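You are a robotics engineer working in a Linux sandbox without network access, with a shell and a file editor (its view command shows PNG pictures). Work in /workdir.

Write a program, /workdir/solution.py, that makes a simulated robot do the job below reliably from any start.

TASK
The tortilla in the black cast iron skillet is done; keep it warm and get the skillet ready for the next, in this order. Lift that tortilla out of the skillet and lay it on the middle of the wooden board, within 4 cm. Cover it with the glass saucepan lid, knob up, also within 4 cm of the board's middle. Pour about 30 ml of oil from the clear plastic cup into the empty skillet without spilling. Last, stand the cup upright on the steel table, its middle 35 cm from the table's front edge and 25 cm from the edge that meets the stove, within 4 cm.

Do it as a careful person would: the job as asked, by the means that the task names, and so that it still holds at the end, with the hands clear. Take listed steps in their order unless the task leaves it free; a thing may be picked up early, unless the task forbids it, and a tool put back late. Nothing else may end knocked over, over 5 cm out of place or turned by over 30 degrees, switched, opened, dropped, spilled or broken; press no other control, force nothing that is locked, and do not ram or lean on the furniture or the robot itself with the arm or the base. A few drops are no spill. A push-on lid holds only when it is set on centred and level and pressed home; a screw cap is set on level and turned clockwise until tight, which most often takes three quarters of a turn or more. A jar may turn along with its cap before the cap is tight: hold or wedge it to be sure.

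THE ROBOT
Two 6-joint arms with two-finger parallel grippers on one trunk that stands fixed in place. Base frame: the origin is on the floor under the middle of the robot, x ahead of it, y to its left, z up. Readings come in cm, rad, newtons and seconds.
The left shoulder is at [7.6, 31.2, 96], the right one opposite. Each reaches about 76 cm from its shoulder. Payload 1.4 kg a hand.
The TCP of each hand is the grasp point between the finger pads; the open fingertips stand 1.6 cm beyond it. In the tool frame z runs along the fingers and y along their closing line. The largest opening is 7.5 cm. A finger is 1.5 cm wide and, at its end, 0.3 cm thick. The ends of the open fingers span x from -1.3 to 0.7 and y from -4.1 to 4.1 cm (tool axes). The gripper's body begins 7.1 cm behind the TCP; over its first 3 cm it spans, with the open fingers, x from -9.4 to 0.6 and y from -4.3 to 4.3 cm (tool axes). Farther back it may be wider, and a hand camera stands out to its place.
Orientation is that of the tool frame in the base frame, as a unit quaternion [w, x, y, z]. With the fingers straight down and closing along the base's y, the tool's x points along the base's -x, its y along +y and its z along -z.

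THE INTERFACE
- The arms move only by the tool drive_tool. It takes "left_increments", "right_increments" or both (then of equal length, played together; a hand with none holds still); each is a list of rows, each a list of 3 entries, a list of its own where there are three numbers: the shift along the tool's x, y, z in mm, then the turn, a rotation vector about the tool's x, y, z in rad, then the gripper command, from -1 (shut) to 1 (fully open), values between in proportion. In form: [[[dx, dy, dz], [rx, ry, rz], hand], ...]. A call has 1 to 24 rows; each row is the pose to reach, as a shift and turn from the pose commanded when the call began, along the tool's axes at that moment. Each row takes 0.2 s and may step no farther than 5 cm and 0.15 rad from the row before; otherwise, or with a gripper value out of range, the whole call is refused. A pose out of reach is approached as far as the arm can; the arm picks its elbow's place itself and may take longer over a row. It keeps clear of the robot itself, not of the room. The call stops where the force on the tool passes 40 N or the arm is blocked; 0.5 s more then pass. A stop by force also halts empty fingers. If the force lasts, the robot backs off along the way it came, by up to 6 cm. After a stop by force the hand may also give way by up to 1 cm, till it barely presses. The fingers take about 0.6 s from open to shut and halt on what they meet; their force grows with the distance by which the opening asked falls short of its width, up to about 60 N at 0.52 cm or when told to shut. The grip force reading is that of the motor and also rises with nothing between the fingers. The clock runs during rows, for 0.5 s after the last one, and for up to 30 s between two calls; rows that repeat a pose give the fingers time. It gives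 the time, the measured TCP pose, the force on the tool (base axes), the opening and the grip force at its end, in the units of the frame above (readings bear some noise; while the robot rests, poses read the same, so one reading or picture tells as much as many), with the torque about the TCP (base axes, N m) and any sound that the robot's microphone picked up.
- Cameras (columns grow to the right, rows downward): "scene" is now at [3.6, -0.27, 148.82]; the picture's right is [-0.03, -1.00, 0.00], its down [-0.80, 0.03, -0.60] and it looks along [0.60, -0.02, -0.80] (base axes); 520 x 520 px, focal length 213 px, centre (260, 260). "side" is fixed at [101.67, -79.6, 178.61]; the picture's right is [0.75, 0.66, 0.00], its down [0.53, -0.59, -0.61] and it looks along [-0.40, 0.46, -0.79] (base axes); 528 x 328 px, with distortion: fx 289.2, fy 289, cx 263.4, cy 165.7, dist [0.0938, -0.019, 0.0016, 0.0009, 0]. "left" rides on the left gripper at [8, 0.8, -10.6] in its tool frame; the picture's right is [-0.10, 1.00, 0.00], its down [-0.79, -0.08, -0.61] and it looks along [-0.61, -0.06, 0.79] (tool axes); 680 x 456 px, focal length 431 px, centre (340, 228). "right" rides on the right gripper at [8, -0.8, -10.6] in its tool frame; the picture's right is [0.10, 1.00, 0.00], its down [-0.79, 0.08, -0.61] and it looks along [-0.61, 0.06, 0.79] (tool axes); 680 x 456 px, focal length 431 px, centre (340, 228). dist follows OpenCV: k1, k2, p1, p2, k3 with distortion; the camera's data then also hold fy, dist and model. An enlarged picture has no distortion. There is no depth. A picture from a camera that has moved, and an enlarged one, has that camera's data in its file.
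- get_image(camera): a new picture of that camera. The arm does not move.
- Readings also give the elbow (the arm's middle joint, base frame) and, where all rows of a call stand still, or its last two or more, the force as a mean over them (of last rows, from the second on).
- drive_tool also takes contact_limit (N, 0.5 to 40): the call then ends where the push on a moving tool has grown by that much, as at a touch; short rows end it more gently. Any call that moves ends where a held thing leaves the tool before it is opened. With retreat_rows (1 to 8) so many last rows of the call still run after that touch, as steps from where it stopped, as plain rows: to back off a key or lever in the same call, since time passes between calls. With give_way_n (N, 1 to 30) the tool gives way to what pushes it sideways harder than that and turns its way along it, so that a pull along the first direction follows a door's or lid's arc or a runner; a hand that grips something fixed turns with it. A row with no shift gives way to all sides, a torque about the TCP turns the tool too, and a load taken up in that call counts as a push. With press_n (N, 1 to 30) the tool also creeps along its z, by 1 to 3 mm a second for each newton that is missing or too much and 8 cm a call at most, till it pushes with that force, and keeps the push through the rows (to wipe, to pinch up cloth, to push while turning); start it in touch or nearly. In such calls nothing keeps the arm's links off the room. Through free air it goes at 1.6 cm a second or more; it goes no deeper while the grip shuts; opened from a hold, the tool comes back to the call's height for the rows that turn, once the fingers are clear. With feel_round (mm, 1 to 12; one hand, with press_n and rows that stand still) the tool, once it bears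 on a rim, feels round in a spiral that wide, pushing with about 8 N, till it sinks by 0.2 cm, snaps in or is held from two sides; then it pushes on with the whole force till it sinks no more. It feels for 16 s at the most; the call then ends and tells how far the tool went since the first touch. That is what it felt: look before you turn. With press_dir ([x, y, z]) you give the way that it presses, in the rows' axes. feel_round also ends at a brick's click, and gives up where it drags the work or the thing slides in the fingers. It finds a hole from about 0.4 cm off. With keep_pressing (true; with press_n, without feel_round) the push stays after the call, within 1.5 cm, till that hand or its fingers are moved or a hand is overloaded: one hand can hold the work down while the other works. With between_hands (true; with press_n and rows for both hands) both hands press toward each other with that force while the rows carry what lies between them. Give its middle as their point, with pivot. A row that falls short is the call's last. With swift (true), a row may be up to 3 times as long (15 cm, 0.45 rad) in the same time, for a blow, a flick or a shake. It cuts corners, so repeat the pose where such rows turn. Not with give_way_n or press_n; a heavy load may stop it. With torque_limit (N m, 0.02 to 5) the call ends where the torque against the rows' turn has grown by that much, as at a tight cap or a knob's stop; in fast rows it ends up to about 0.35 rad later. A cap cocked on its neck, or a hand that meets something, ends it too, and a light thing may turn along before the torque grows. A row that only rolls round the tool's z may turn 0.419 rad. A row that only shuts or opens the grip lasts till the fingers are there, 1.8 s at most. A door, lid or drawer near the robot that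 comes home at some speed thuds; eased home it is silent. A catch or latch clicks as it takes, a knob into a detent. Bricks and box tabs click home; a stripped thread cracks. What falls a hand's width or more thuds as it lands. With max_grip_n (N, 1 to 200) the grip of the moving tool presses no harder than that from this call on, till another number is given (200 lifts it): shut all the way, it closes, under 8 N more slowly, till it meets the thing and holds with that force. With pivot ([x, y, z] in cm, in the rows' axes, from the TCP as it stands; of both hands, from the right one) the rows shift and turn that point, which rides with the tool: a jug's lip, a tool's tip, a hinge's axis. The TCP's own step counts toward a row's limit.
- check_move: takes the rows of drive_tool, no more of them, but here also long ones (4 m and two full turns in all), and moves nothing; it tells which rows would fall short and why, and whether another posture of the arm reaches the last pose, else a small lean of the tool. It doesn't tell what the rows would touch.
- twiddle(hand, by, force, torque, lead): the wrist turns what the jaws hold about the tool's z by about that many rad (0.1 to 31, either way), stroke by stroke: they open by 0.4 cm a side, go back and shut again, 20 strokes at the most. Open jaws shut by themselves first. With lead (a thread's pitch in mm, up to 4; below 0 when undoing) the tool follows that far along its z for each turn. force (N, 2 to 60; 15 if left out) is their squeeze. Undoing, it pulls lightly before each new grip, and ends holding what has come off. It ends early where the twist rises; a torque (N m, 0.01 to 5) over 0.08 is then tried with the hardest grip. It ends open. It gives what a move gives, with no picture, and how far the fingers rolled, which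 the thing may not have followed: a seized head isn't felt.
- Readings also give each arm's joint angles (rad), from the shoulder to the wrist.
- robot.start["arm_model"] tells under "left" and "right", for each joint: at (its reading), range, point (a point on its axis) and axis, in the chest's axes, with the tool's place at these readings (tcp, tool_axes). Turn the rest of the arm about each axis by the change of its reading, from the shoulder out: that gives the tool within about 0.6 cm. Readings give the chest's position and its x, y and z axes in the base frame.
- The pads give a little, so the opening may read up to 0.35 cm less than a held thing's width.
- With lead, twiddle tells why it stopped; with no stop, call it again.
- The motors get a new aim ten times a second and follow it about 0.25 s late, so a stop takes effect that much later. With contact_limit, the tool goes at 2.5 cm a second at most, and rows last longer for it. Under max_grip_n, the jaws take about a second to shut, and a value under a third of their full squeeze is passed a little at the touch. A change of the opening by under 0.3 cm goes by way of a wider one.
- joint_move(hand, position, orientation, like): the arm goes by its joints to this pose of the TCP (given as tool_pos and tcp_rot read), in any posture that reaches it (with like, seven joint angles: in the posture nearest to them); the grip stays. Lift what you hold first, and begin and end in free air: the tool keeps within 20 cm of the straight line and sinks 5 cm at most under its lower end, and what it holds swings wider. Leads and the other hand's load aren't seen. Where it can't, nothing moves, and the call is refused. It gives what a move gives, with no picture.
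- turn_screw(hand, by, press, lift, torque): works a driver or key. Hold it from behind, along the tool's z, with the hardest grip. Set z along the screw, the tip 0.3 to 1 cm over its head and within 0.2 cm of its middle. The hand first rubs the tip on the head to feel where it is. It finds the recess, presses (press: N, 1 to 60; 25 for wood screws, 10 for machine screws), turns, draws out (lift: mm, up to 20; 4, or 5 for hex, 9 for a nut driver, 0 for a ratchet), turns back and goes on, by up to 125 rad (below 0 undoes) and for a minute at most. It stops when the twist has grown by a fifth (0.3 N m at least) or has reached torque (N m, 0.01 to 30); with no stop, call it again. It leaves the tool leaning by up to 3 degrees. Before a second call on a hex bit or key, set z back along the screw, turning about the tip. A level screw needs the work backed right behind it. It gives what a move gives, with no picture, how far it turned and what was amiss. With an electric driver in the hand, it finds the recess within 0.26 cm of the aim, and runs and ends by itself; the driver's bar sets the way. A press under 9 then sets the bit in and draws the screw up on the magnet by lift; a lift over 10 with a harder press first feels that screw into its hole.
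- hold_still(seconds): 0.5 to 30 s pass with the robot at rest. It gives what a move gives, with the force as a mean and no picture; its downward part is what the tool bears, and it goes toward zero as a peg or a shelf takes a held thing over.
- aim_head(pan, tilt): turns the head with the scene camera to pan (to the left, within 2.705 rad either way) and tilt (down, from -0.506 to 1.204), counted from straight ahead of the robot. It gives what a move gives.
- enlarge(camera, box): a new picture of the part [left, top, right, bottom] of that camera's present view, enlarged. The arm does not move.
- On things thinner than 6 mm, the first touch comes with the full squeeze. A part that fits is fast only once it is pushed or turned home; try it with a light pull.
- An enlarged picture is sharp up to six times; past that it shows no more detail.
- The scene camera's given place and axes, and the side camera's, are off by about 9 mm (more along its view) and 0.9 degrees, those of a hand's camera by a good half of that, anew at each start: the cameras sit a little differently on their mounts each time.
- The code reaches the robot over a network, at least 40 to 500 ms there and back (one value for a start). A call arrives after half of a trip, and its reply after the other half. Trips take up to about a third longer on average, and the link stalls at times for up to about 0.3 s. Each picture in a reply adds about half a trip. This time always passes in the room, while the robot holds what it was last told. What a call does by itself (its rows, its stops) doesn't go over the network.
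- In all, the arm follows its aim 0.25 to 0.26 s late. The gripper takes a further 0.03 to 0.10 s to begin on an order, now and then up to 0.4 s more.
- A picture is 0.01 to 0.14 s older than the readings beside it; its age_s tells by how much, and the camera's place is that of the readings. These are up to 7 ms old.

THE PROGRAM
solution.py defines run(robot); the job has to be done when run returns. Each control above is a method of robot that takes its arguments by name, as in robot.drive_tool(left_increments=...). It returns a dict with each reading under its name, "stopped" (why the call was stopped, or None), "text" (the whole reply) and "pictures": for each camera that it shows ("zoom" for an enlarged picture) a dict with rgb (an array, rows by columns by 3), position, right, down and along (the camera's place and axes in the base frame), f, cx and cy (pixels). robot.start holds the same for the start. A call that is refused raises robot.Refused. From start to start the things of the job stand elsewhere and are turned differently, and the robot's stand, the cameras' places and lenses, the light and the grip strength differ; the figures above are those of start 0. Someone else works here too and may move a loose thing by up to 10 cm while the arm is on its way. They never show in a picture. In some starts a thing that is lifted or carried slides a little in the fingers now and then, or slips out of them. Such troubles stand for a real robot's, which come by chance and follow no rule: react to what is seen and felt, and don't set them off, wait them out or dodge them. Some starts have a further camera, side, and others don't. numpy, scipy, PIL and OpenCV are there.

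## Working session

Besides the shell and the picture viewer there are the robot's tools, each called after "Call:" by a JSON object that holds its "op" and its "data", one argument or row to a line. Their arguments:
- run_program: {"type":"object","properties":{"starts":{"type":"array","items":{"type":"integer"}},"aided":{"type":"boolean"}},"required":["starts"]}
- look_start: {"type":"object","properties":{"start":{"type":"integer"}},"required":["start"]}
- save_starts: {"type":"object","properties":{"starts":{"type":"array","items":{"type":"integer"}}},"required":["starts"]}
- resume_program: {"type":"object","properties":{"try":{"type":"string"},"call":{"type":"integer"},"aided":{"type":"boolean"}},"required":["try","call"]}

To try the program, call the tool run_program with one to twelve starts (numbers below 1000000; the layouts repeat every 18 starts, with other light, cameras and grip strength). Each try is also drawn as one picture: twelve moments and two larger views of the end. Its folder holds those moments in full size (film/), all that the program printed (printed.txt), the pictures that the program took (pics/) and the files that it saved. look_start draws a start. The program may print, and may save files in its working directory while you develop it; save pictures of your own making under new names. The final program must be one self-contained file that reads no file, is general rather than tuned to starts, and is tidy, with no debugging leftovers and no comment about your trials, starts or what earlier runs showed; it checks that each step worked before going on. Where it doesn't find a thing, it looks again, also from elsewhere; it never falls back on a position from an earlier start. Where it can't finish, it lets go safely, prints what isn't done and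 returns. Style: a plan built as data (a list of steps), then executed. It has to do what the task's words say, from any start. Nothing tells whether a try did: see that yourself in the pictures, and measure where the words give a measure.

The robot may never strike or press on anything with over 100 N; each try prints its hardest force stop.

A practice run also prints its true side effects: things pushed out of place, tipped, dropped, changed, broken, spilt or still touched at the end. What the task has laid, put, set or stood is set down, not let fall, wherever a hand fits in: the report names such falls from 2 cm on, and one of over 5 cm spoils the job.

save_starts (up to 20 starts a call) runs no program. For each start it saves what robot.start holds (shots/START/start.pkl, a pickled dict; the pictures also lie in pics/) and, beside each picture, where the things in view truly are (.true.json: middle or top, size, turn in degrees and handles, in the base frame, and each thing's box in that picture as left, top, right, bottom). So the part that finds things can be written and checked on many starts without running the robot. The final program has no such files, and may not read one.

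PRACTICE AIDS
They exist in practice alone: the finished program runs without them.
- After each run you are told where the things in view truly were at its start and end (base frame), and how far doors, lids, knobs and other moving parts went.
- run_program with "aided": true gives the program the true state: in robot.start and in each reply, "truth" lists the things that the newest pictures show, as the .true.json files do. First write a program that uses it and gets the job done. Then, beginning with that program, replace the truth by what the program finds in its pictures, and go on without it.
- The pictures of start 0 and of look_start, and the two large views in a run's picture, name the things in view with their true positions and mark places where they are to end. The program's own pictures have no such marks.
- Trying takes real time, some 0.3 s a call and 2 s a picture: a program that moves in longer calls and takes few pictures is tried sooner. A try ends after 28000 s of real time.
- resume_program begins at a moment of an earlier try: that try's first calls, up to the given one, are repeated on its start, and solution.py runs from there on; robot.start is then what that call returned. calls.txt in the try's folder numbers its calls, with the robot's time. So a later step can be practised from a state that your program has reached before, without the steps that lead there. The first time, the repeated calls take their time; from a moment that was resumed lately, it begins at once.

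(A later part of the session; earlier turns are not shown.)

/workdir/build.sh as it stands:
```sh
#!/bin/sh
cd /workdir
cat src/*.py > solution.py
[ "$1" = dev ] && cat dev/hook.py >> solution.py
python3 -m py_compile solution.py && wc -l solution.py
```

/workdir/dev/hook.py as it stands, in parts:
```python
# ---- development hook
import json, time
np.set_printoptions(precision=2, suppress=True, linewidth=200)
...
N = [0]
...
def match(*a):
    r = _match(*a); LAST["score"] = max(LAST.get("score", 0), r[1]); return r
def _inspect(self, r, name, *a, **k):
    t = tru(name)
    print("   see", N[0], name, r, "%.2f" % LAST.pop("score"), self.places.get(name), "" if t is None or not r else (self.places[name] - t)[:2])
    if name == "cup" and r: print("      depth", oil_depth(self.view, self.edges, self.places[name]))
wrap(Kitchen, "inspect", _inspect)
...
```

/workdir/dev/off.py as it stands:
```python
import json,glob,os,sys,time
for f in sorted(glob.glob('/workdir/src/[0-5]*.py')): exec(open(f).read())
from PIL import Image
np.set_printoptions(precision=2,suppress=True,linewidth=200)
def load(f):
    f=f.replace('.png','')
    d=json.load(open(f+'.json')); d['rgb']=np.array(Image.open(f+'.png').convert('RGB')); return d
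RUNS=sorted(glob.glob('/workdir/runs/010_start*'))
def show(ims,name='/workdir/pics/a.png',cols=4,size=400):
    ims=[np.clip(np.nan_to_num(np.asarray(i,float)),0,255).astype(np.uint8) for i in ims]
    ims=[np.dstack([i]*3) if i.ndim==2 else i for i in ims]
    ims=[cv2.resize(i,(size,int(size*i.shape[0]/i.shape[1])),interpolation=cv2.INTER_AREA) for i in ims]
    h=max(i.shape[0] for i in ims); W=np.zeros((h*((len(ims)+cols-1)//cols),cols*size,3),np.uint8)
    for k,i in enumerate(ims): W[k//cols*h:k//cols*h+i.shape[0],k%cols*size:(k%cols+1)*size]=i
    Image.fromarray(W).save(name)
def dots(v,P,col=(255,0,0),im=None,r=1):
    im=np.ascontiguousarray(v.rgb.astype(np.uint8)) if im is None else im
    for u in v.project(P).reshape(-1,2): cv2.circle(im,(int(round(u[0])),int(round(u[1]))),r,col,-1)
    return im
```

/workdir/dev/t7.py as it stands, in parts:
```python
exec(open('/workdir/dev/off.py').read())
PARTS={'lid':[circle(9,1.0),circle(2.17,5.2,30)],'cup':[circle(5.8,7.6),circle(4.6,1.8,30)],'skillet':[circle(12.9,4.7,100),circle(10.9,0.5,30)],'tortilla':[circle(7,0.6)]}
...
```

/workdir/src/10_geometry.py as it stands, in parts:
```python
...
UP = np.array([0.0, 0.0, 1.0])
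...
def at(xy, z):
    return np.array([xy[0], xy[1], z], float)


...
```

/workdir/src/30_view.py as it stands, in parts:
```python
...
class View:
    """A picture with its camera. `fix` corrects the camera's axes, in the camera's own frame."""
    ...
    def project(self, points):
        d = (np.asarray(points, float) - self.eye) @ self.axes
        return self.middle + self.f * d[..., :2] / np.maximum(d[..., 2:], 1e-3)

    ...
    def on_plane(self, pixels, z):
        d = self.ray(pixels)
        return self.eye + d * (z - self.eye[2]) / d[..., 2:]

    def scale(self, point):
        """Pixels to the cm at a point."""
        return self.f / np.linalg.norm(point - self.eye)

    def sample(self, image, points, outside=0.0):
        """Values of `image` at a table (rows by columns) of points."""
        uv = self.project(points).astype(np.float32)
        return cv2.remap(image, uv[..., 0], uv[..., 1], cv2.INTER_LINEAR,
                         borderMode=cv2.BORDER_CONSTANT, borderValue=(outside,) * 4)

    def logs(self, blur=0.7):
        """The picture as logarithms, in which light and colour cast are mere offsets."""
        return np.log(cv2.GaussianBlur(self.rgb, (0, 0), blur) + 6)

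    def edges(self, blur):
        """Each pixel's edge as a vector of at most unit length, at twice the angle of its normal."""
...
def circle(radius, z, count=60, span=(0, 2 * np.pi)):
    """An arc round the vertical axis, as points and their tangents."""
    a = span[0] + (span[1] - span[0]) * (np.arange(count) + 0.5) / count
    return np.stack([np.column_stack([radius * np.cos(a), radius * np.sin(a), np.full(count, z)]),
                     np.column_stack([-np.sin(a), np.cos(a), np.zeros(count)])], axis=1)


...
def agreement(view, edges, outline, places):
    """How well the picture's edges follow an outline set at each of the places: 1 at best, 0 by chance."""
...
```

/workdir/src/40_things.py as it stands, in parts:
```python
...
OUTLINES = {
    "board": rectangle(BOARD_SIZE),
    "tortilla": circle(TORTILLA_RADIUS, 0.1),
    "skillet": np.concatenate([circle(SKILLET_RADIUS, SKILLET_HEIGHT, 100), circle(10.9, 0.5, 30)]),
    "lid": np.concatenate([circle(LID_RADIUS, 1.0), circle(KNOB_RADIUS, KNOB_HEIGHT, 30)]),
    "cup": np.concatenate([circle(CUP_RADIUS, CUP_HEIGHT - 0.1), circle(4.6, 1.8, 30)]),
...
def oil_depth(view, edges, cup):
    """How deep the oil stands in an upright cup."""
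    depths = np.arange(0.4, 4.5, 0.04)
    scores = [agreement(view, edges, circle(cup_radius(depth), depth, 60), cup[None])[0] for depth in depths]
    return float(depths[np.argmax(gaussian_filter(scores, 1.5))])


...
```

View /workdir/pics/a.png

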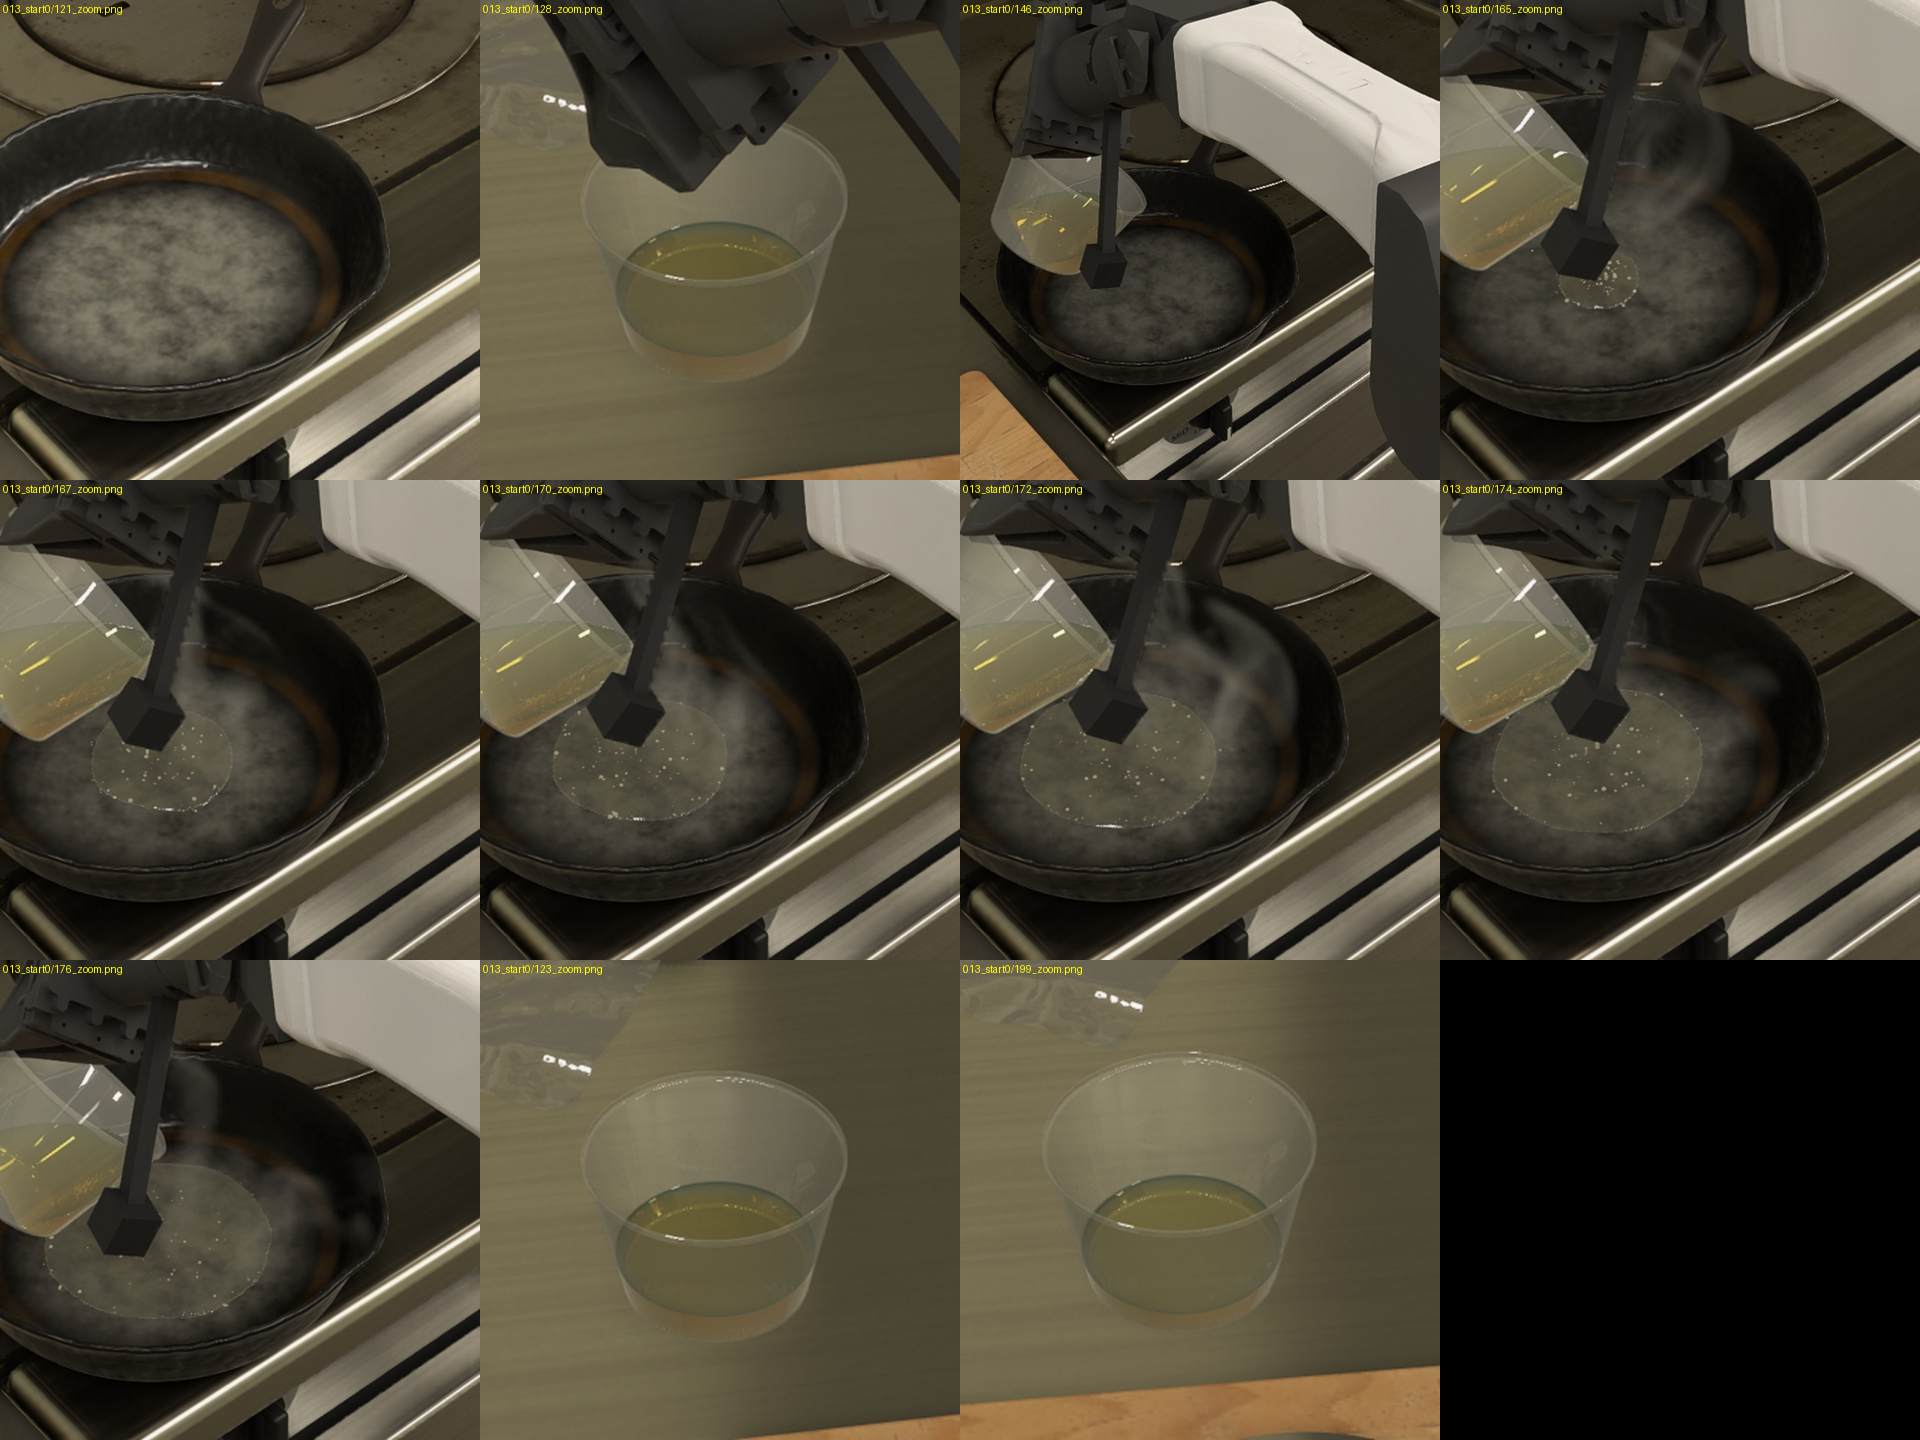

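```bash
cd /workdir && cat > dev/level.py <<'EOF'
exec(open('/workdir/dev/off.py').read())
def ringfit(v,img,c,r,z,w=0.22,sign=1,span=(0,2*np.pi),n=120):
    """offset points (pixels) of strongest radial edge near circle"""
    o=circle(r,z,n,span); p=v.project(c+o[:,0]); t=v.project(c+o[:,0]+0.05*o[:,1])-p; t/=np.linalg.norm(t,axis=1)[:,None]
    nrm=np.column_stack([t[:,1],-t[:,0]]); nrm*=np.sign(((p-p.mean(0) if span[1]-span[0]>6 else p-v.project(c+z*UP))*nrm).sum(1))[:,None]
    s=np.arange(-w,w,0.01)*v.scale(c)
    uv=(p[:,None]+s[None,:,None]*nrm[:,None]).astype(np.float32)
    prof=cv2.remap(img,uv[...,0],uv[...,1],cv2.INTER_CUBIC); g=np.gradient(prof,axis=1)
    g=gaussian_filter(g,(1.5,2.5)+(0,)*(g.ndim-2)); g=np.linalg.norm(g,axis=2) if g.ndim==3 else sign*g
    k=g.argmax(1); return p+s[k][:,None]*nrm, g.max(1)
def level(f,guess=None):
    v=View(load(f)); E=v.edges(2.0); L=v.logs(1.0)
    g=v.on_plane(v.middle,92.5); g[2]=90
    c,s=match(v,E,np.concatenate([circle(5.8,7.6),circle(4.3,0.0,20,(np.pi/2,3*np.pi/2))]),g,4)
    for _ in range(3):
        px,w=ringfit(v,L.mean(2),c,5.8,7.55,sign=-1,w=0.2)
        Q=v.on_plane(px,97.55)[:,:2]
        q=least_squares(lambda q:(np.linalg.norm(Q-q[:2],axis=1)-q[2]),[*c[:2],5.8],loss='soft_l1',f_scale=0.03).x; c=at(q,90)
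    ds=np.arange(1,2.6,0.03); d=ds[np.argmax([agreement(v,E,circle(4.33+0.15*k,k),c[None])[0] for k in ds])]; r=4.33+0.15*d
    for _ in range(3):
        px,w=ringfit(v,L,c,r,d,w=0.15)
        res=lambda u:np.linalg.norm(v.on_plane(px,90+u[0])[:,:2]-c[:2],axis=1)-u[1]
        d,r=least_squares(res,[d,r],loss='soft_l1',f_scale=0.02).x
    return d,r,q[2],np.median(np.abs(res([d,r])))
def ml(d0,r0,d1,r1): return np.pi*(d0-d1)*((r0+r1)/2)**2
if __name__=='__main__':
    for f in sys.argv[1:]: print(f,np.round(level(f),3).tolist())
EOF
python3 dev/level.py runs/013_start0/pics/{123,199}_zoom.png runs/010_start*/cup.png
```

```text
runs/013_start0/pics/123_zoom.png [2.166, 4.64, 5.9, 0.026]
runs/013_start0/pics/199_zoom.png [1.605, 4.541, 5.881, 0.021]
runs/010_start21/cup.png [0.87, 4.466, 5.852, 0.113]
runs/010_start22/cup.png [2.046, 4.517, 5.868, 0.013]
runs/010_start23/cup.png [2.07, 4.561, 5.835, 0.082]
runs/010_start24/cup.png [0.602, 4.46, 5.819, 0.045]
runs/010_start26/cup.png [2.012, 4.59, 5.932, 0.025]
runs/010_start27/cup.png [0.813, 4.56, 5.82, 0.119]
runs/010_start32/cup.png [1.619, 4.694, 5.792, 0.108]
runs/010_start37/cup.png [2.299, 4.507, 5.744, 0.021]
```

```bash
cd /workdir && cat > dev/level.py <<'EOF'
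exec(open('/workdir/dev/off.py').read())
H=np.arange(-1.0,9,0.01)
def profile(f):
    v=View(load(f)); E=v.edges(1.8); L=v.logs(0.6)
    g=v.on_plane(v.middle,92.5); g[2]=90
    c,s=match(v,E,OUTLINES['cup'],g,4)
    a=np.arctan2(*(v.eye-c)[[1,0]])
    P=np.array([c+circle(4.3+0.16*h,h,40,(a-0.5,a+0.5))[:,0] for h in H])
    return v.sample(L,P).mean(1)
def level(f):
    p=profile(f); g=gaussian_filter(p,(4,0),order=(1,0))
    def peak(y,lo,hi):
        m=(H>lo)&(H<hi); y=y[m]; w=np.maximum(y-0.6*y.max(),0); return (H[m]*w).sum()/w.sum()
    top=peak(-(g[:,0]-g[:,1]),0.9,3); bottom=peak(g[:,0]-g[:,2],-0.8,0.9)
    return top-bottom,top,bottom
if __name__=='__main__':
    im=np.full((800,1500,3),255,np.uint8)
    for k,f in enumerate(sys.argv[1:]):
        print(f,np.round(level(f),3).tolist())
        if k<4:
            p=profile(f)
            for y,col in ((p[:,0]-p[:,1],(255,0,0)),(p[:,1]-p[:,2],(0,160,0)),(p.mean(1),(0,0,0))):
                y=y-np.median(y[:50]); cv2.polylines(im,[np.column_stack([(H+1)*150,100+200*k-y*300]).astype(np.int32)],False,col)
    for h in range(9): cv2.line(im,((h+1)*150,0),((h+1)*150,800),(200,200,255))
    Image.fromarray(im).save('/workdir/pics/a.png')
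EOF
python3 dev/level.py runs/013_start0/pics/{123,199}_zoom.png runs/010_start*/cup.png
```

```text
runs/013_start0/pics/123_zoom.png [1.731, 1.846, 0.114]
runs/013_start0/pics/199_zoom.png [1.19, 1.778, 0.588]
runs/010_start21/cup.png [1.831, 1.063, -0.767]
runs/010_start22/cup.png [1.683, 1.924, 0.241]
runs/010_start23/cup.png [1.7, 1.883, 0.184]
runs/010_start24/cup.png [1.708, 1.396, -0.312]
runs/010_start26/cup.png [1.689, 1.889, 0.201]
runs/010_start27/cup.png [1.862, 1.164, -0.698]
runs/010_start32/cup.png [1.411, 1.56, 0.149]
runs/010_start37/cup.png [1.696, 1.984, 0.288]
```

View /workdir/pics/a.png

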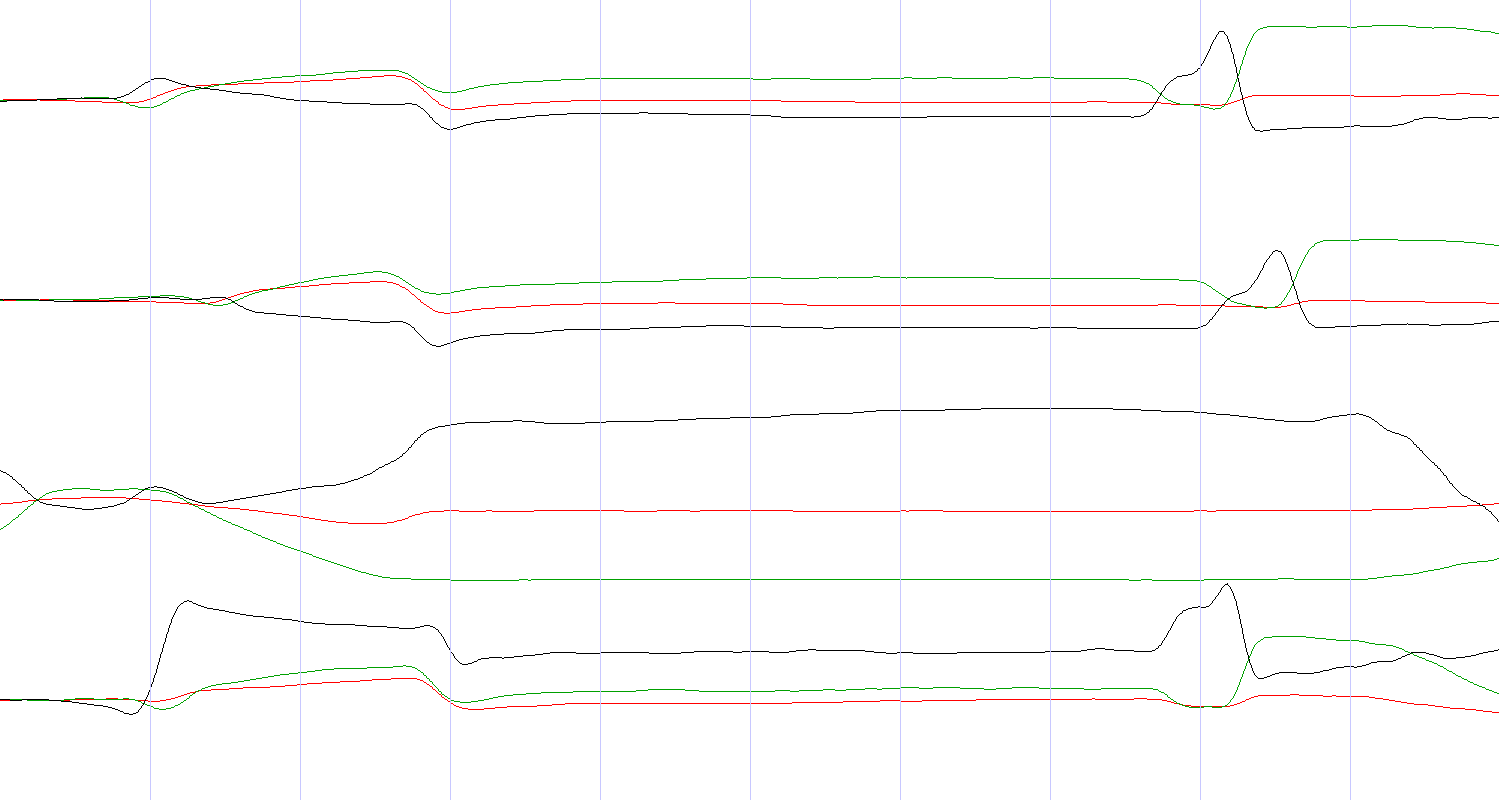

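```bash
cd /workdir && python3 - <<'EOF'
s=open('dev/hook.py').read()
s=s.replace('import json, time','''import json, time, pickle, builtins
LOG = open("log.txt", "w")
def print(*a):
    builtins.print(*a, file=LOG, flush=True)
    if not str(a[0]).startswith(" ") and "True" != str(a[-1]): builtins.print(*a)
_puddle = puddle_radius
PUD = []
def puddle_radius(view, dry, skillet, hidden):
    r = _puddle(view, dry, skillet, hidden)
    PUD.append(dict(rgb=view.rgb.astype(np.uint8), eye=view.eye, axes=view.axes, f=view.f, middle=view.middle, skillet=skillet, hidden=hidden, r=r))
    PUD[0]["dry"] = dry
    pickle.dump(PUD, open("pud.pkl", "wb"))
    return r''')
s=s.replace('''print("      depth", oil_depth(self.view, self.edges, self.places[name]))''','''
        v = self.view; pickle.dump(dict(rgb=v.rgb.astype(np.uint8), eye=v.eye, axes=v.axes, f=v.f, middle=v.middle, cup=self.places[name]), open("cup%03d.pkl" % N[0], "wb"))''')
open('dev/hook.py','w').write(s)
EOF
./build.sh dev
```

```text
1075 solution.py
```

Call:
{"op": "run_program", "data": {
  "starts": [109,111,113,116,120,122],
  "aided": true
}}

```text
start 109: the program ran to its end; ended at 74 s after 59 calls; force stops 0; side effects: none; picture: runs/014_start109/film.png
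truly, at the start (base frame, cm): tortilla middle [62.6, -41.2, 90.6], its own corners [[58.1, -46.5, 90.6], [67.9, -45.6, 90.6], [67.2, -35.8, 90.6], [57.3, -36.6, 90.6]], 100% lying open; board top [44.0, -8.0, 92.2], turned -90.0 degrees; saucepan lid middle [37.8, 25.0, 92.9], turned 76.0 degrees; deli cup middle [64.7, -4.2, 93.8], turned -100.0 degrees; cast iron skillet middle [58.2, -46.0, 93.4], turned -129.0 degrees; steel table top [70.0, 48.1, 90.0], turned -90.0 degrees; hot plate knob middle [48.2, -44.0, 80.0], turned to 180.0 degrees (shut 0.0, open 180.0); wooden board middle [44.0, -8.0, 91.1], turned -90.0 degrees; middle drawer middle [46.9, 48.2, 75.4], slid to 0.0 (shut 0.0, open 38.0); cooler handle middle [60.7, 59.5, 100.0], turned to 112.0 degrees (shut 112.0, open 0.0); offset spatula middle [42.0, 74.9, 91.4], turned -90.0 degrees; right drawer middle [46.9, 0.9, 75.4], slid to 0.0 (shut 0.0, open 38.0)
truly, at the end (base frame, cm): tortilla middle [62.6, -41.2, 90.6], its own corners [[58.1, -46.5, 90.6], [67.9, -45.6, 90.6], [67.2, -35.8, 90.6], [57.3, -36.6, 90.6]], 100% lying open; board top [44.0, -8.0, 92.2], turned -90.0 degrees; saucepan lid middle [37.8, 25.0, 92.9], turned 76.0 degrees; deli cup middle [64.7, -4.2, 93.8], turned -100.0 degrees; cast iron skillet middle [58.2, -46.0, 93.4], turned -129.0 degrees; steel table top [70.0, 48.1, 90.0], turned -90.0 degrees; hot plate knob middle [48.2, -44.0, 80.0], turned to 180.0 degrees (shut 0.0, open 180.0); offset spatula middle [42.0, 74.9, 91.4], turned -90.0 degrees; middle drawer middle [46.9, 48.2, 75.4], slid to 0.0 (shut 0.0, open 38.0); cooler handle middle [60.7, 59.5, 100.0], turned to 112.0 degrees (shut 112.0, open 0.0)
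truly, parts that move: hot plate knob turns from 0 (shut) to 180 (open) degrees: 180 at the start, 180 to 180 on the way, 180 at the end; middle drawer slides from 0 (shut) to 380 (open) mm: 0 at the start, 0 to 0 on the way, 0 at the end; cooler handle turns from 112 (shut) to 0 (open) degrees: 112 at the start, 112 to 112 on the way, 112 at the end; right drawer slides from 0 (shut) to 380 (open) mm: 0 at the start, 0 to 0 on the way, 0 at the end
lay the tortilla on the middle of the board TROUBLE the right hand does not reach there

start 111: the program ran to its end; ended at 71 s after 50 calls; force stops 0; side effects: none; picture: runs/014_start111/film.png
truly, at the start (base frame, cm): tortilla middle [63.7, -53.2, 90.6], its own corners [[56.7, -53.9, 90.6], [64.4, -60.1, 90.6], [70.7, -52.6, 90.6], [63.0, -46.3, 90.6]], 100% lying open; board top [44.0, -18.0, 92.2], turned -90.0 degrees; saucepan lid middle [51.0, 17.0, 92.9], turned 7.0 degrees; deli cup middle [73.6, -27.7, 93.8], turned -179.0 degrees; cast iron skillet middle [57.1, -53.6, 93.4], turned -173.0 degrees; middle drawer middle [46.9, 38.2, 75.4], slid to 0.0 (shut 0.0, open 38.0); hot plate knob middle [48.2, -54.0, 80.0], turned to 180.0 degrees (shut 0.0, open 180.0); cooler handle middle [60.7, 49.5, 100.0], turned to 112.0 degrees (shut 112.0, open 0.0); wooden board middle [44.0, -18.0, 91.1], turned -90.0 degrees; offset spatula middle [42.0, 64.9, 91.4], turned -90.0 degrees; cooler lid middle [70.3, 49.5, 107.8], turned to -0.0 degrees (shut 0.0, open 108.0); beach cooler middle [70.5, 49.5, 98.2], turned -90.0 degrees
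truly, at the end (base frame, cm): tortilla middle [65.1, -50.0, 90.6], its own corners [[58.1, -49.6, 90.6], [64.8, -56.9, 90.6], [72.2, -50.4, 90.6], [65.5, -43.0, 90.6]], 100% lying open; board top [44.0, -18.0, 92.2], turned -90.0 degrees; saucepan lid middle [51.0, 17.0, 92.9], turned 7.0 degrees; deli cup middle [73.6, -27.7, 93.8], turned -179.0 degrees; cast iron skillet middle [57.1, -53.6, 93.4], turned -173.0 degrees; hot plate knob middle [48.2, -54.0, 80.0], turned to 180.0 degrees (shut 0.0, open 180.0); hot plate lid middle [82.2, -78.1, 89.3], turned -90.0 degrees; hot plate ring middle [82.2, -78.1, 89.2], turned -90.0 degrees; middle drawer middle [46.9, 38.2, 75.4], slid to 0.0 (shut 0.0, open 38.0); wooden board middle [44.0, -18.0, 91.1], turned -90.0 degrees
truly, parts that move: middle drawer slides from 0 (shut) to 380 (open) mm: 0 at the start, 0 to 0 on the way, 0 at the end; hot plate knob turns from 0 (shut) to 180 (open) degrees: 180 at the start, 180 to 180 on the way, 180 at the end; cooler handle turns from 112 (shut) to 0 (open) degrees: 112 at the start, 112 to 112 on the way, 112 at the end; cooler lid turns from 0 (shut) to 108 (open) degrees: -0 at the start, -0 to -0 on the way, -0 at the end; right drawer slides from 0 (shut) to 380 (open) mm: 0 at the start, 0 to 0 on the way, 0 at the end
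lay the tortilla on the middle of the board TROUBLE the tortilla is not in the fingers

start 113: the program ran to its end; ended at 79 s after 54 calls; force stops 0; side effects: none; picture: runs/014_start113/film.png
truly, at the start (base frame, cm): tortilla middle [59.0, -47.4, 90.6], its own corners [[64.2, -52.1, 90.6], [63.6, -42.2, 90.6], [53.7, -42.6, 90.6], [54.3, -52.6, 90.6]], 100% lying open; board top [49.0, -13.0, 92.2], turned -90.0 degrees; saucepan lid middle [47.5, 28.4, 92.9], turned 131.0 degrees; deli cup middle [72.7, -14.9, 93.8], turned -94.0 degrees; cast iron skillet middle [63.7, -51.9, 93.4], turned -41.0 degrees; steel table top [75.0, 43.1, 90.0], turned -90.0 degrees; wooden board middle [49.0, -13.0, 91.1], turned -90.0 degrees; middle drawer middle [51.9, 43.2, 75.4], slid to 0.0 (shut 0.0, open 38.0); right drawer middle [51.9, -4.1, 75.4], slid to 0.0 (shut 0.0, open 38.0); hot plate knob middle [53.2, -49.0, 80.0], turned to 180.0 degrees (shut 0.0, open 180.0); cooler handle middle [65.7, 54.5, 100.0], turned to 112.0 degrees (shut 112.0, open 0.0)
truly, at the end (base frame, cm): tortilla middle [59.5, -50.5, 90.6], its own corners [[65.7, -53.7, 90.6], [62.7, -44.3, 90.6], [53.2, -47.2, 90.6], [56.2, -56.7, 90.6]], 100% lying open; board top [49.0, -13.0, 92.2], turned -90.0 degrees; saucepan lid middle [47.5, 28.4, 92.9], turned 131.0 degrees; deli cup middle [72.7, -14.9, 93.8], turned -94.0 degrees; cast iron skillet middle [63.7, -51.9, 93.4], turned -41.0 degrees; steel table top [75.0, 43.1, 90.0], turned -90.0 degrees; hot plate knob middle [53.2, -49.0, 80.0], turned to 180.0 degrees (shut 0.0, open 180.0); wooden board middle [49.0, -13.0, 91.1], turned -90.0 degrees; offset spatula middle [47.0, 69.9, 91.4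], turned -90.0 degrees; middle drawer middle [51.9, 43.2, 75.4], slid to 0.0 (shut 0.0, open 38.0); cooler handle middle [65.7, 54.5, 100.0], turned to 112.0 degrees (shut 112.0, open 0.0)
truly, parts that move: middle drawer slides from 0 (shut) to 380 (open) mm: 0 at the start, 0 to 0 on the way, 0 at the end; right drawer slides from 0 (shut) to 380 (open) mm: 0 at the start, 0 to 0 on the way, 0 at the end; hot plate knob turns from 0 (shut) to 180 (open) degrees: 180 at the start, 180 to 180 on the way, 180 at the end; cooler handle turns from 112 (shut) to 0 (open) degrees: 112 at the start, 112 to 112 on the way, 112 at the end
lay the tortilla on the middle of the board TROUBLE the tortilla is not in the fingers

start 116: the program ran to its end; ended at 124 s after 86 calls; force stops 0; side effects: none; picture: runs/014_start116/film.png
truly, at the start (base frame, cm): tortilla middle [64.4, -49.0, 90.6], its own corners [[62.3, -55.7, 90.6], [71.0, -51.2, 90.6], [66.6, -42.3, 90.6], [57.8, -46.9, 90.6]], 100% lying open; board top [49.0, -13.0, 92.2], turned -90.0 degrees; saucepan lid middle [54.1, 21.3, 92.9], turned -30.0 degrees; deli cup middle [75.0, -23.5, 93.8], turned -14.0 degrees; cast iron skillet middle [62.2, -55.2, 93.4], turned -107.0 degrees; wooden board middle [49.0, -13.0, 91.1], turned -90.0 degrees; middle drawer middle [51.9, 43.2, 75.4], slid to 0.0 (shut 0.0, open 38.0); right drawer middle [51.9, -4.1, 75.4], slid to 0.0 (shut 0.0, open 38.0); hot plate knob middle [53.2, -49.0, 80.0], turned to 180.0 degrees (shut 0.0, open 180.0); cooler handle middle [65.7, 54.5, 100.0], turned to 112.0 degrees (shut 112.0, open 0.0)
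truly, at the end (base frame, cm): tortilla middle [47.7, -11.7, 92.5], its own corners [[53.7, -15.1, 92.3], [51.0, -5.6, 92.3], [41.6, -8.5, 92.3], [44.4, -17.7, 93.4]], 100% lying open; board top [49.0, -13.0, 92.2], turned -90.0 degrees; saucepan lid middle [50.2, 17.1, 92.9], turned -30.0 degrees; deli cup middle [75.0, -23.5, 93.8], turned -14.0 degrees; cast iron skillet middle [62.2, -55.2, 93.4], turned -107.0 degrees; middle drawer middle [51.9, 43.2, 75.4], slid to 0.0 (shut 0.0, open 38.0); press lever middle [80.9, 29.1, 93.9], turned to 183.0 degrees (shut 0.0, open 183.0); right drawer middle [51.9, -4.1, 75.4], slid to 0.0 (shut 0.0, open 38.0); wooden board middle [49.0, -13.0, 91.1], turned -90.0 degrees; cooler handle middle [65.7, 54.5, 100.0], turned to 112.0 degrees (shut 112.0, open 0.0); hot plate knob middle [53.2, -49.0, 80.0], turned to 180.0 degrees (shut 0.0, open 180.0); beach cooler middle [75.5, 54.5, 98.2], turned -90.0 degrees; cooler lid middle [75.3, 54.5, 107.8], turned to -0.0 degrees (shut 0.0, open 108.0)
truly, parts that move: middle drawer slides from 0 (shut) to 380 (open) mm: 0 at the start, 0 to 0 on the way, 0 at the end; right drawer slides from 0 (shut) to 380 (open) mm: 0 at the start, 0 to 0 on the way, 0 at the end; hot plate knob turns from 0 (shut) to 180 (open) degrees: 180 at the start, 180 to 180 on the way, 180 at the end; cooler handle turns from 112 (shut) to 0 (open) degrees: 112 at the start, 112 to 112 on the way, 112 at the end; press lever turns from 0 (shut) to 183 (open) degrees: 183 at the start, 183 to 183 on the way, 183 at the end; cooler lid turns from 0 (shut) to 108 (open) degrees: -0 at the start, -0 to -0 on the way, -0 at the end
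cover the tortilla with the lid TROUBLE the lid is not in the fingers

start 120: the program ran to its end; ended at 76 s after 50 calls; force stops 0; side effects: none; picture: runs/014_start120/film.png
truly, at the start (base frame, cm): tortilla middle [63.5, -43.5, 90.6], its own corners [[56.5, -44.4, 90.6], [64.3, -50.4, 90.6], [70.5, -42.7, 90.6], [62.7, -36.6, 90.6]], 100% lying open; board top [44.0, -8.0, 92.2], turned -90.0 degrees; saucepan lid middle [39.1, 26.0, 92.9], turned -179.0 degrees; deli cup middle [70.4, -14.7, 93.8], turned 18.0 degrees; cast iron skillet middle [57.0, -44.0, 93.4], turned -172.0 degrees; steel table top [70.0, 48.1, 90.0], turned -90.0 degrees; hot plate knob middle [48.2, -44.0, 80.0], turned to 180.0 degrees (shut 0.0, open 180.0); wooden board middle [44.0, -8.0, 91.1], turned -90.0 degrees; middle drawer middle [46.9, 48.2, 75.4], slid to 0.0 (shut 0.0, open 38.0); cooler handle middle [60.7, 59.5, 100.0], turned to 112.0 degrees (shut 112.0, open 0.0); offset spatula middle [42.0, 74.9, 91.4], turned -90.0 degrees; right drawer middle [46.9, 0.9, 75.4], slid to 0.0 (shut 0.0, open 38.0)
truly, at the end (base frame, cm): tortilla middle [65.3, -41.1, 90.6], its own corners [[58.3, -40.5, 90.6], [64.7, -48.0, 90.6], [72.3, -41.8, 90.6], [65.9, -34.1, 90.6]], 100% lying open; board top [44.0, -8.0, 92.2], turned -90.0 degrees; saucepan lid middle [39.1, 26.0, 92.9], turned -179.0 degrees; deli cup middle [70.4, -14.7, 93.8], turned 18.0 degrees; cast iron skillet middle [57.0, -44.0, 93.4], turned -172.0 degrees; steel table top [70.0, 48.1, 90.0], turned -90.0 degrees; hot plate knob middle [48.2, -44.0, 80.0], turned to 180.0 degrees (shut 0.0, open 180.0); wooden board middle [44.0, -8.0, 91.1], turned -90.0 degrees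; middle drawer middle [46.9, 48.2, 75.4], slid to 0.0 (shut 0.0, open 38.0); offset spatula middle [42.0, 74.9, 91.4], turned -90.0 degrees; hot plate lid middle [82.2, -68.1, 89.3], turned -90.0 degrees; hot plate ring middle [82.2, -68.1, 89.2], turned -90.0 degrees; cooler handle middle [60.7, 59.5, 100.0], turned to 112.0 degrees (shut 112.0, open 0.0)
truly, parts that move: hot plate knob turns from 0 (shut) to 180 (open) degrees: 180 at the start, 180 to 180 on the way, 180 at the end; middle drawer slides from 0 (shut) to 380 (open) mm: 0 at the start, 0 to 0 on the way, 0 at the end; cooler handle turns from 112 (shut) to 0 (open) degrees: 112 at the start, 112 to 112 on the way, 112 at the end; right drawer slides from 0 (shut) to 380 (open) mm: 0 at the start, 0 to 0 on the way, 0 at the end
lay the tortilla on the middle of the board TROUBLE the tortilla is not in the fingers

start 122: the program ran to its end; ended at 67 s after 49 calls; force stops 0; side effects: none; picture: runs/014_start122/film.png
truly, at the start (base frame, cm): tortilla middle [54.7, -51.6, 90.6], its own corners [[59.5, -56.7, 90.6], [59.8, -46.9, 90.6], [49.9, -46.4, 90.6], [49.6, -56.3, 90.6]], 100% lying open; board top [44.0, -18.0, 92.2], turned -90.0 degrees; saucepan lid middle [43.9, 17.2, 92.9], turned -92.0 degrees; deli cup middle [76.9, -29.7, 93.8], turned -17.0 degrees; cast iron skillet middle [59.0, -56.6, 93.4], turned -46.0 degrees; steel table top [70.0, 38.1, 90.0], turned -90.0 degrees; middle drawer middle [46.9, 38.2, 75.4], slid to 0.0 (shut 0.0, open 38.0); hot plate knob middle [48.2, -54.0, 80.0], turned to 180.0 degrees (shut 0.0, open 180.0); cooler handle middle [60.7, 49.5, 100.0], turned to 112.0 degrees (shut 112.0, open 0.0); wooden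 board middle [44.0, -18.0, 91.1], turned -90.0 degrees; offset spatula middle [42.0, 64.9, 91.4], turned -90.0 degrees; cooler lid middle [70.3, 49.5, 107.8], turned to -0.0 degrees (shut 0.0, open 108.0); beach cooler middle [70.5, 49.5, 98.2], turned -90.0 degrees
truly, at the end (base frame, cm): tortilla middle [54.7, -54.7, 90.6], its own corners [[60.3, -59.0, 90.6], [58.9, -49.2, 90.6], [49.1, -50.5, 90.6], [50.5, -60.3, 90.6]], 100% lying open; board top [44.0, -18.0, 92.2], turned -90.0 degrees; saucepan lid middle [43.9, 17.2, 92.9], turned -92.0 degrees; deli cup middle [76.9, -29.7, 93.8], turned -17.0 degrees; cast iron skillet middle [59.0, -56.6, 93.4], turned -46.0 degrees; steel table top [70.0, 38.1, 90.0], turned -90.0 degrees; hot plate knob middle [48.2, -54.0, 80.0], turned to 180.0 degrees (shut 0.0, open 180.0); offset spatula middle [42.0, 64.9, 91.4], turned -90.0 degrees; wooden board middle [44.0, -18.0, 91.1], turned -90.0 degrees; cooler handle middle [60.7, 49.5, 100.0], turned to 112.0 degrees (shut 112.0, open 0.0); middle drawer middle [46.9, 38.2, 75.4], slid to 0.0 (shut 0.0, open 38.0)
truly, parts that move: middle drawer slides from 0 (shut) to 380 (open) mm: 0 at the start, 0 to 0 on the way, 0 at the end; hot plate knob turns from 0 (shut) to 180 (open) degrees: 180 at the start, 180 to 180 on the way, 180 at the end; cooler handle turns from 112 (shut) to 0 (open) degrees: 112 at the start, 112 to 112 on the way, 112 at the end; cooler lid turns from 0 (shut) to 108 (open) degrees: -0 at the start, -0 to -0 on the way, -0 at the end; right drawer slides from 0 (shut) to 380 (open) mm: 0 at the start, 0 to 0 on the way, 0 at the end
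lay the tortilla on the middle of the board TROUBLE the tortilla is not in the fingers
```

```bash
cd /workdir && for s in 109 111 113 116 120 122; do echo == $s; grep -v "^find\|^take\|^line\|lambda" runs/014_start$s/log.txt | grep -E "see|spot" | cut -c1-100 | head -30 | awk '{printf "%s %s %s %s | ", $3,$4,$5, substr($0,index($0,"] [")+2)} END {print ""}'; sed -n '/^find the things/,$p' runs/014_start$s/log.txt | grep -v "see" | cut -c1-175 | head -14; done
```

```text
== 109
board True 0.90 [-2.54  1.14] | board True 0.93 [0.15 0.  ] | skillet True 0.73 [ 0.85 -0.55] | tortilla False 0.58   see 27 tortilla False 0.58 None  | tortilla False 0.66   see 29 tortilla False 0.66 None  | tortilla False 0.59   see 33 tortilla False 0.59 None  | tortilla False 0.13   see 35 tortilla False 0.13 None  | tortilla False 0.61   see 39 tortilla False 0.61 None  | tortilla False 0.59   see 41 tortilla False 0.59 None  | tortilla False 0.59   see 45 tortilla False 0.59 None  | tortilla True 0.74 [11.03 36.47] | lid True 0.86 [0.31 0.2 ] | cup True 0.79 [0.64 0.04] | -5.2 90. ]   spot [65.05 -5.2  90.  ] handle 230.99999999999997 | 
find the things and the table's edges True
lay the tortilla on the middle of the board TROUBLE the right hand does not reach there
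== 111
board True 0.55 [-2.08 -1.11] | board True 0.82 [0.27 0.16] | skillet True 0.66 [0.85 0.01] | tortilla True 0.94 [0.83 0.17] | lid True 0.61 [-0.03  0.17] | cup True 0.79 [0.69 0.28] | 64.75 -14.84 90.   spot [ 64.75 -14.84  90.  ] handle 186.0 | 
find the things and the table's edges True
   grip pinch_pose 47 [10] [2.9] 0.2s
   still 38 tortilla True 0.88 tortilla [63.7, -53.2, 90.6] tilt None z 90.6 open 1.0
     lead 40 right miss [0.07 0.06 0.02] [-0.03  0.16  0.15] at [ 61.72 -52.54  94.48] lead [0.18 0.25 0.66] dR [-0.13 -0.58  0.49] F [10.7, -5.7, 1.2] gap 7.46
     lead 41 right miss [-0.14  0.   -0.68] [ 0.22  0.65 -0.01] at [ 61.93 -52.48  93.98] lead [ 0.04  0.25 -0.02] dR [0.09 0.03 0.45] F [-3.3, 1.3, -0.6] gap 7.46
     lead 42 right miss [ 0.03 -0.07 -0.17] [-0.03  0.26 -0.11] at [ 61.76 -52.41  93.47] lead [ 0.07  0.19 -0.19] dR [0.02 0.16 0.34] F [-1.8, 1.1, -0.7] gap 7.46
   fingers 44 right 0 at [ 63.46 -53.2   91.7 ] lead [0. 0. 0.] dR [3.01 6.11 0.29] F [0.8, -1.6, 9.6] gap 0.0
       tortilla [66.1, -50.4, 90.6] tilt None z 90.6 open 1.0 | cup [73.6, -27.7, 93.8] tilt 0 z [90.0, 97.7] open 
lay the tortilla on the middle of the board TROUBLE the tortilla is not in the fingers
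== 113
board True 0.98 [-0.43 -0.54] | board True 0.98 [-0.07  0.08] | skillet True 0.76 [0.29 0.13] | tortilla True 0.95 [0.27 0.18] | lid True 0.73 [-0.06 -0.01] | cup True 0.89 [0.28 0.13] | -9.72 90. ]   spot [70.01 -9.72 90.  ] handle 253.5 | 
find the things and the table's edges True
   grip pinch_pose 26 [0] [4.0] 0.1s
   still 42 tortilla True 0.95 tortilla [59.0, -47.4, 90.6] tilt None z 90.6 open 1.0
     lead 44 right miss [-0.11  0.04  0.31] [-0.12  0.01  0.02] at [ 56.71 -46.4   94.19] lead [ 0.01  0.1  -0.4 ] dR [-0.15  0.57  0.12] F [8.9, -2.5, 2.8] gap 7.47
     lead 45 right miss [0.06 0.03 0.59] [-0.18 -0.94  0.15] at [ 56.54 -46.39  92.71] lead [0.07 0.13 0.19] dR [-0.31 -0.37  0.27] F [4.4, -1.2, 1.6] gap 7.47
     lead 46 right miss [-0.06 -0.08  0.46] [-0.06 -0.62 -0.19] at [ 56.66 -46.28  92.84] lead [0.02 0.06 0.65] dR [-0.33 -0.8   0.04] F [-0.8, 0.0, -1.7] gap 7.47
     lead 47 right miss [-0.06  0.01  0.29] [-0.02 -0.4  -0.2 ] at [ 56.66 -46.37  93.01] lead [-0.04  0.07  0.94] dR [-0.34 -1.08 -0.12] F [12.1, -3.4, 1.9] gap 7.47
   fingers 49 right 0 at [ 58.44 -46.82  92.11] lead [0. 0. 0.] dR [ 1.47  5.84 -0.16] F [3.1, -1.5, 7.9] gap 0.0
       tortilla [60.3, -51.1, 90.6] tilt None z 90.6 open 1.0 | cup [72.7, -14.9, 93.8] tilt 0 z [90.0, 97.7] open 
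lay the tortilla on the middle of the board TROUBLE the tortilla is not in the fingers
== 116
board True 0.98 [-0.68 -0.9 ] | board True 0.95 [0.33 0.56] | skillet True 0.75 [1.06 0.44] | tortilla True 0.94 [1.22 0.41] | lid True 0.66 [-0.04  0.57] | cup True 0.85 [0.9  0.62] | -9.24 90. ]   spot [70.11 -9.24 90.  ] handle 253.5 | board True 0.95 [0.3  0.55] | tortilla True 0.92 [0.71 0.53] | lid True 0.68 [0.01 0.58] | 
find the things and the table's edges True
   grip pinch_pose 47 [0] [2.8] 0.3s
   still 42 tortilla True 0.74 tortilla [64.4, -49.0, 90.6] tilt None z 90.6 open 1.0
     lead 44 right miss [-0.08  0.03  0.02] [-0.19 -0.27  0.03] at [ 63.03 -47.79  94.48] lead [-0.03  0.28  0.72] dR [-0.59 -1.24  0.1 ] F [7.5, -2.8, 1.7] gap 7.47
     lead 45 right miss [-0.04 -0.08 -0.11] [ 0.13  0.56 -0.13] at [ 62.99 -47.68  93.41] lead [-0.07  0.2   0.61] dR [-0.41 -0.62 -0.04] F [8.5, -3.1, 0.4] gap 7.47
   fingers 47 right 0 at [ 64.6  -48.3   93.21] lead [0. 0. 0.] dR [2.2  6.6  0.28] F [0.1, 0.2, 8.8] gap 0.34
       tortilla [66.4, -48.3, 91.1] tilt None z 93.8 open 0.76 | cup [75.0, -23.5, 93.8] tilt 0 z [90.0, 97.7] open 
   hold 53 at [ 63.43 -47.91 103.62] lead [ 0.22 -0.09  0.38] dR [-0.09 -0.62  0.37] F [-13.0, 4.0, -6.5] gap 0.31 tortilla [64.6, -47.5, 98.8] tilt None z 103.4 open 0.41
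   grip pinch_pose 20 [0] [9.0] 0.0s
   still 57 board True 0.83 board [49.0, -13.0, 91.1] tilt 0 z [90.0, 92.2] open 
   hold 57 at [ 46.77 -13.57 103.43] lead [-0.04  0.08  0.57] dR [ 0.29 -0.85  0.78] F [6.4, 2.3, 3.6] gap 0.31 tortilla [46.6, -13.9, 99.7] tilt None z 106.4 open 0.35
     lead 59 right miss [-0.1   0.    0.01] [-0.16  0.02  0.37] at [ 46.83 -13.49  96.79] lead [-0.12  0.02  0.27] dR [-0.   -0.28  0.99] F [7.5, 3.3, 2.3] gap 0.31
     lead 60 right miss [-0.1   0.05 -0.28] [-0.03  0.05  0.28] at [ 46.83 -13.54  95.58] lead [-0.22  0.07 -0.01] dR [-0.   -0.24  1.19] F [4.7, 2.0, 3.8] gap 0.31
     lead 61 right miss [-0.27  0.01 -0.96] [-0.36  1.43 -0.09] at [ 47.   -13.5   95.26] lead [-0.48  0.09 -0.97] dR [-0.36  1.18  1.05] F [4.7, 2.2, 6.8] gap 0.31
== 120
board True 0.97 [-0.56 -0.36] | board True 0.97 [0.24 0.65] | skillet True 0.72 [0.9  0.18] | tortilla True 0.82 [0.72 0.43] | lid True 0.80 [-0.11  0.65] | cup True 0.89 [0.55 0.64] | -4.55 90. ]   spot [65.26 -4.55 90.  ] handle 265.5 | 
find the things and the table's edges True
   grip pinch_pose 32 [0] [3.4] 0.2s
   still 40 tortilla True 0.78 tortilla [63.5, -43.5, 90.6] tilt None z 90.6 open 1.0
     lead 42 right miss [ 0.01 -0.08  0.58] [-0.33 -0.56 -0.07] at [ 61.48 -42.37  93.92] lead [-0.01  0.02  0.33] dR [-0.45 -0.36 -0.  ] F [13.8, -3.6, 3.7] gap 7.5
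     lead 43 right miss [-0.21  0.03 -0.08] [-0.11  0.14 -0.14] at [ 61.7  -42.48  93.38] lead [-0.22  0.05  0.25] dR [-0.5  -0.11 -0.14] F [10.1, -1.4, 3.6] gap 7.5
   fingers 45 right 0 at [ 63.37 -43.22  93.01] lead [0. 0. 0.] dR [2.11 6.39 0.41] F [7.7, -2.2, 10.4] gap 0.0
       tortilla [66.8, -41.1, 90.8] tilt None z 91.7 open 1.0 | cup [70.4, -14.7, 93.8] tilt 0 z [90.0, 97.7] open 
lay the tortilla on the middle of the board TROUBLE the tortilla is not in the fingers
== 122
board True 0.97 [1.15 1.16] | board True 0.97 [-0.18 -0.03] | skillet True 0.74 [ 0.12 -0.27] | tortilla True 0.77 [ 0.06 -0.39] | lid True 0.88 [-0.05  0.05] | cup True 0.85 [ 0.37 -0.32] | 65.1 -15.04 90.   spot [ 65.1  -15.04  90.  ] handle 252.0 | 
find the things and the table's edges True
   grip pinch_pose 23 [0] [4.5] 0.0s
   still 38 tortilla True 0.75 tortilla [54.7, -51.6, 90.6] tilt None z 90.6 open 1.0
     lead 40 right miss [-0.12  0.08 -0.1 ] [ 0.06  0.23 -0.  ] at [ 52.32 -50.92  94.6 ] lead [ 0.16  0.12 -0.85] dR [0.15 0.69 0.09] F [4.7, -3.0, 2.9] gap 7.5
     lead 41 right miss [0.04 0.02 0.67] [-0.28 -0.41 -0.15] at [ 52.16 -50.86  92.63] lead [ 0.2   0.14 -0.18] dR [-0.15  0.24 -0.05] F [3.0, -1.9, 2.7] gap 7.5
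     lead 42 right miss [ 0.06 -0.03  0.24] [-0.31 -0.52 -0.15] at [ 52.14 -50.81  93.06] lead [0.26 0.12 0.06] dR [-0.4  -0.2  -0.17] F [3.8, -1.9, 0.4] gap 7.5
   fingers 44 right 0 at [ 53.72 -51.31  92.1 ] lead [0. 0. 0.] dR [ 1.77  4.85 -0.18] F [2.9, -1.4, 8.7] gap 0.0
       tortilla [55.4, -55.3, 90.6] tilt None z 90.6 open 1.0 | cup [76.9, -29.7, 93.8] tilt 0 z [90.0, 97.7] open 
lay the tortilla on the middle of the board TROUBLE the tortilla is not in the fingers
```

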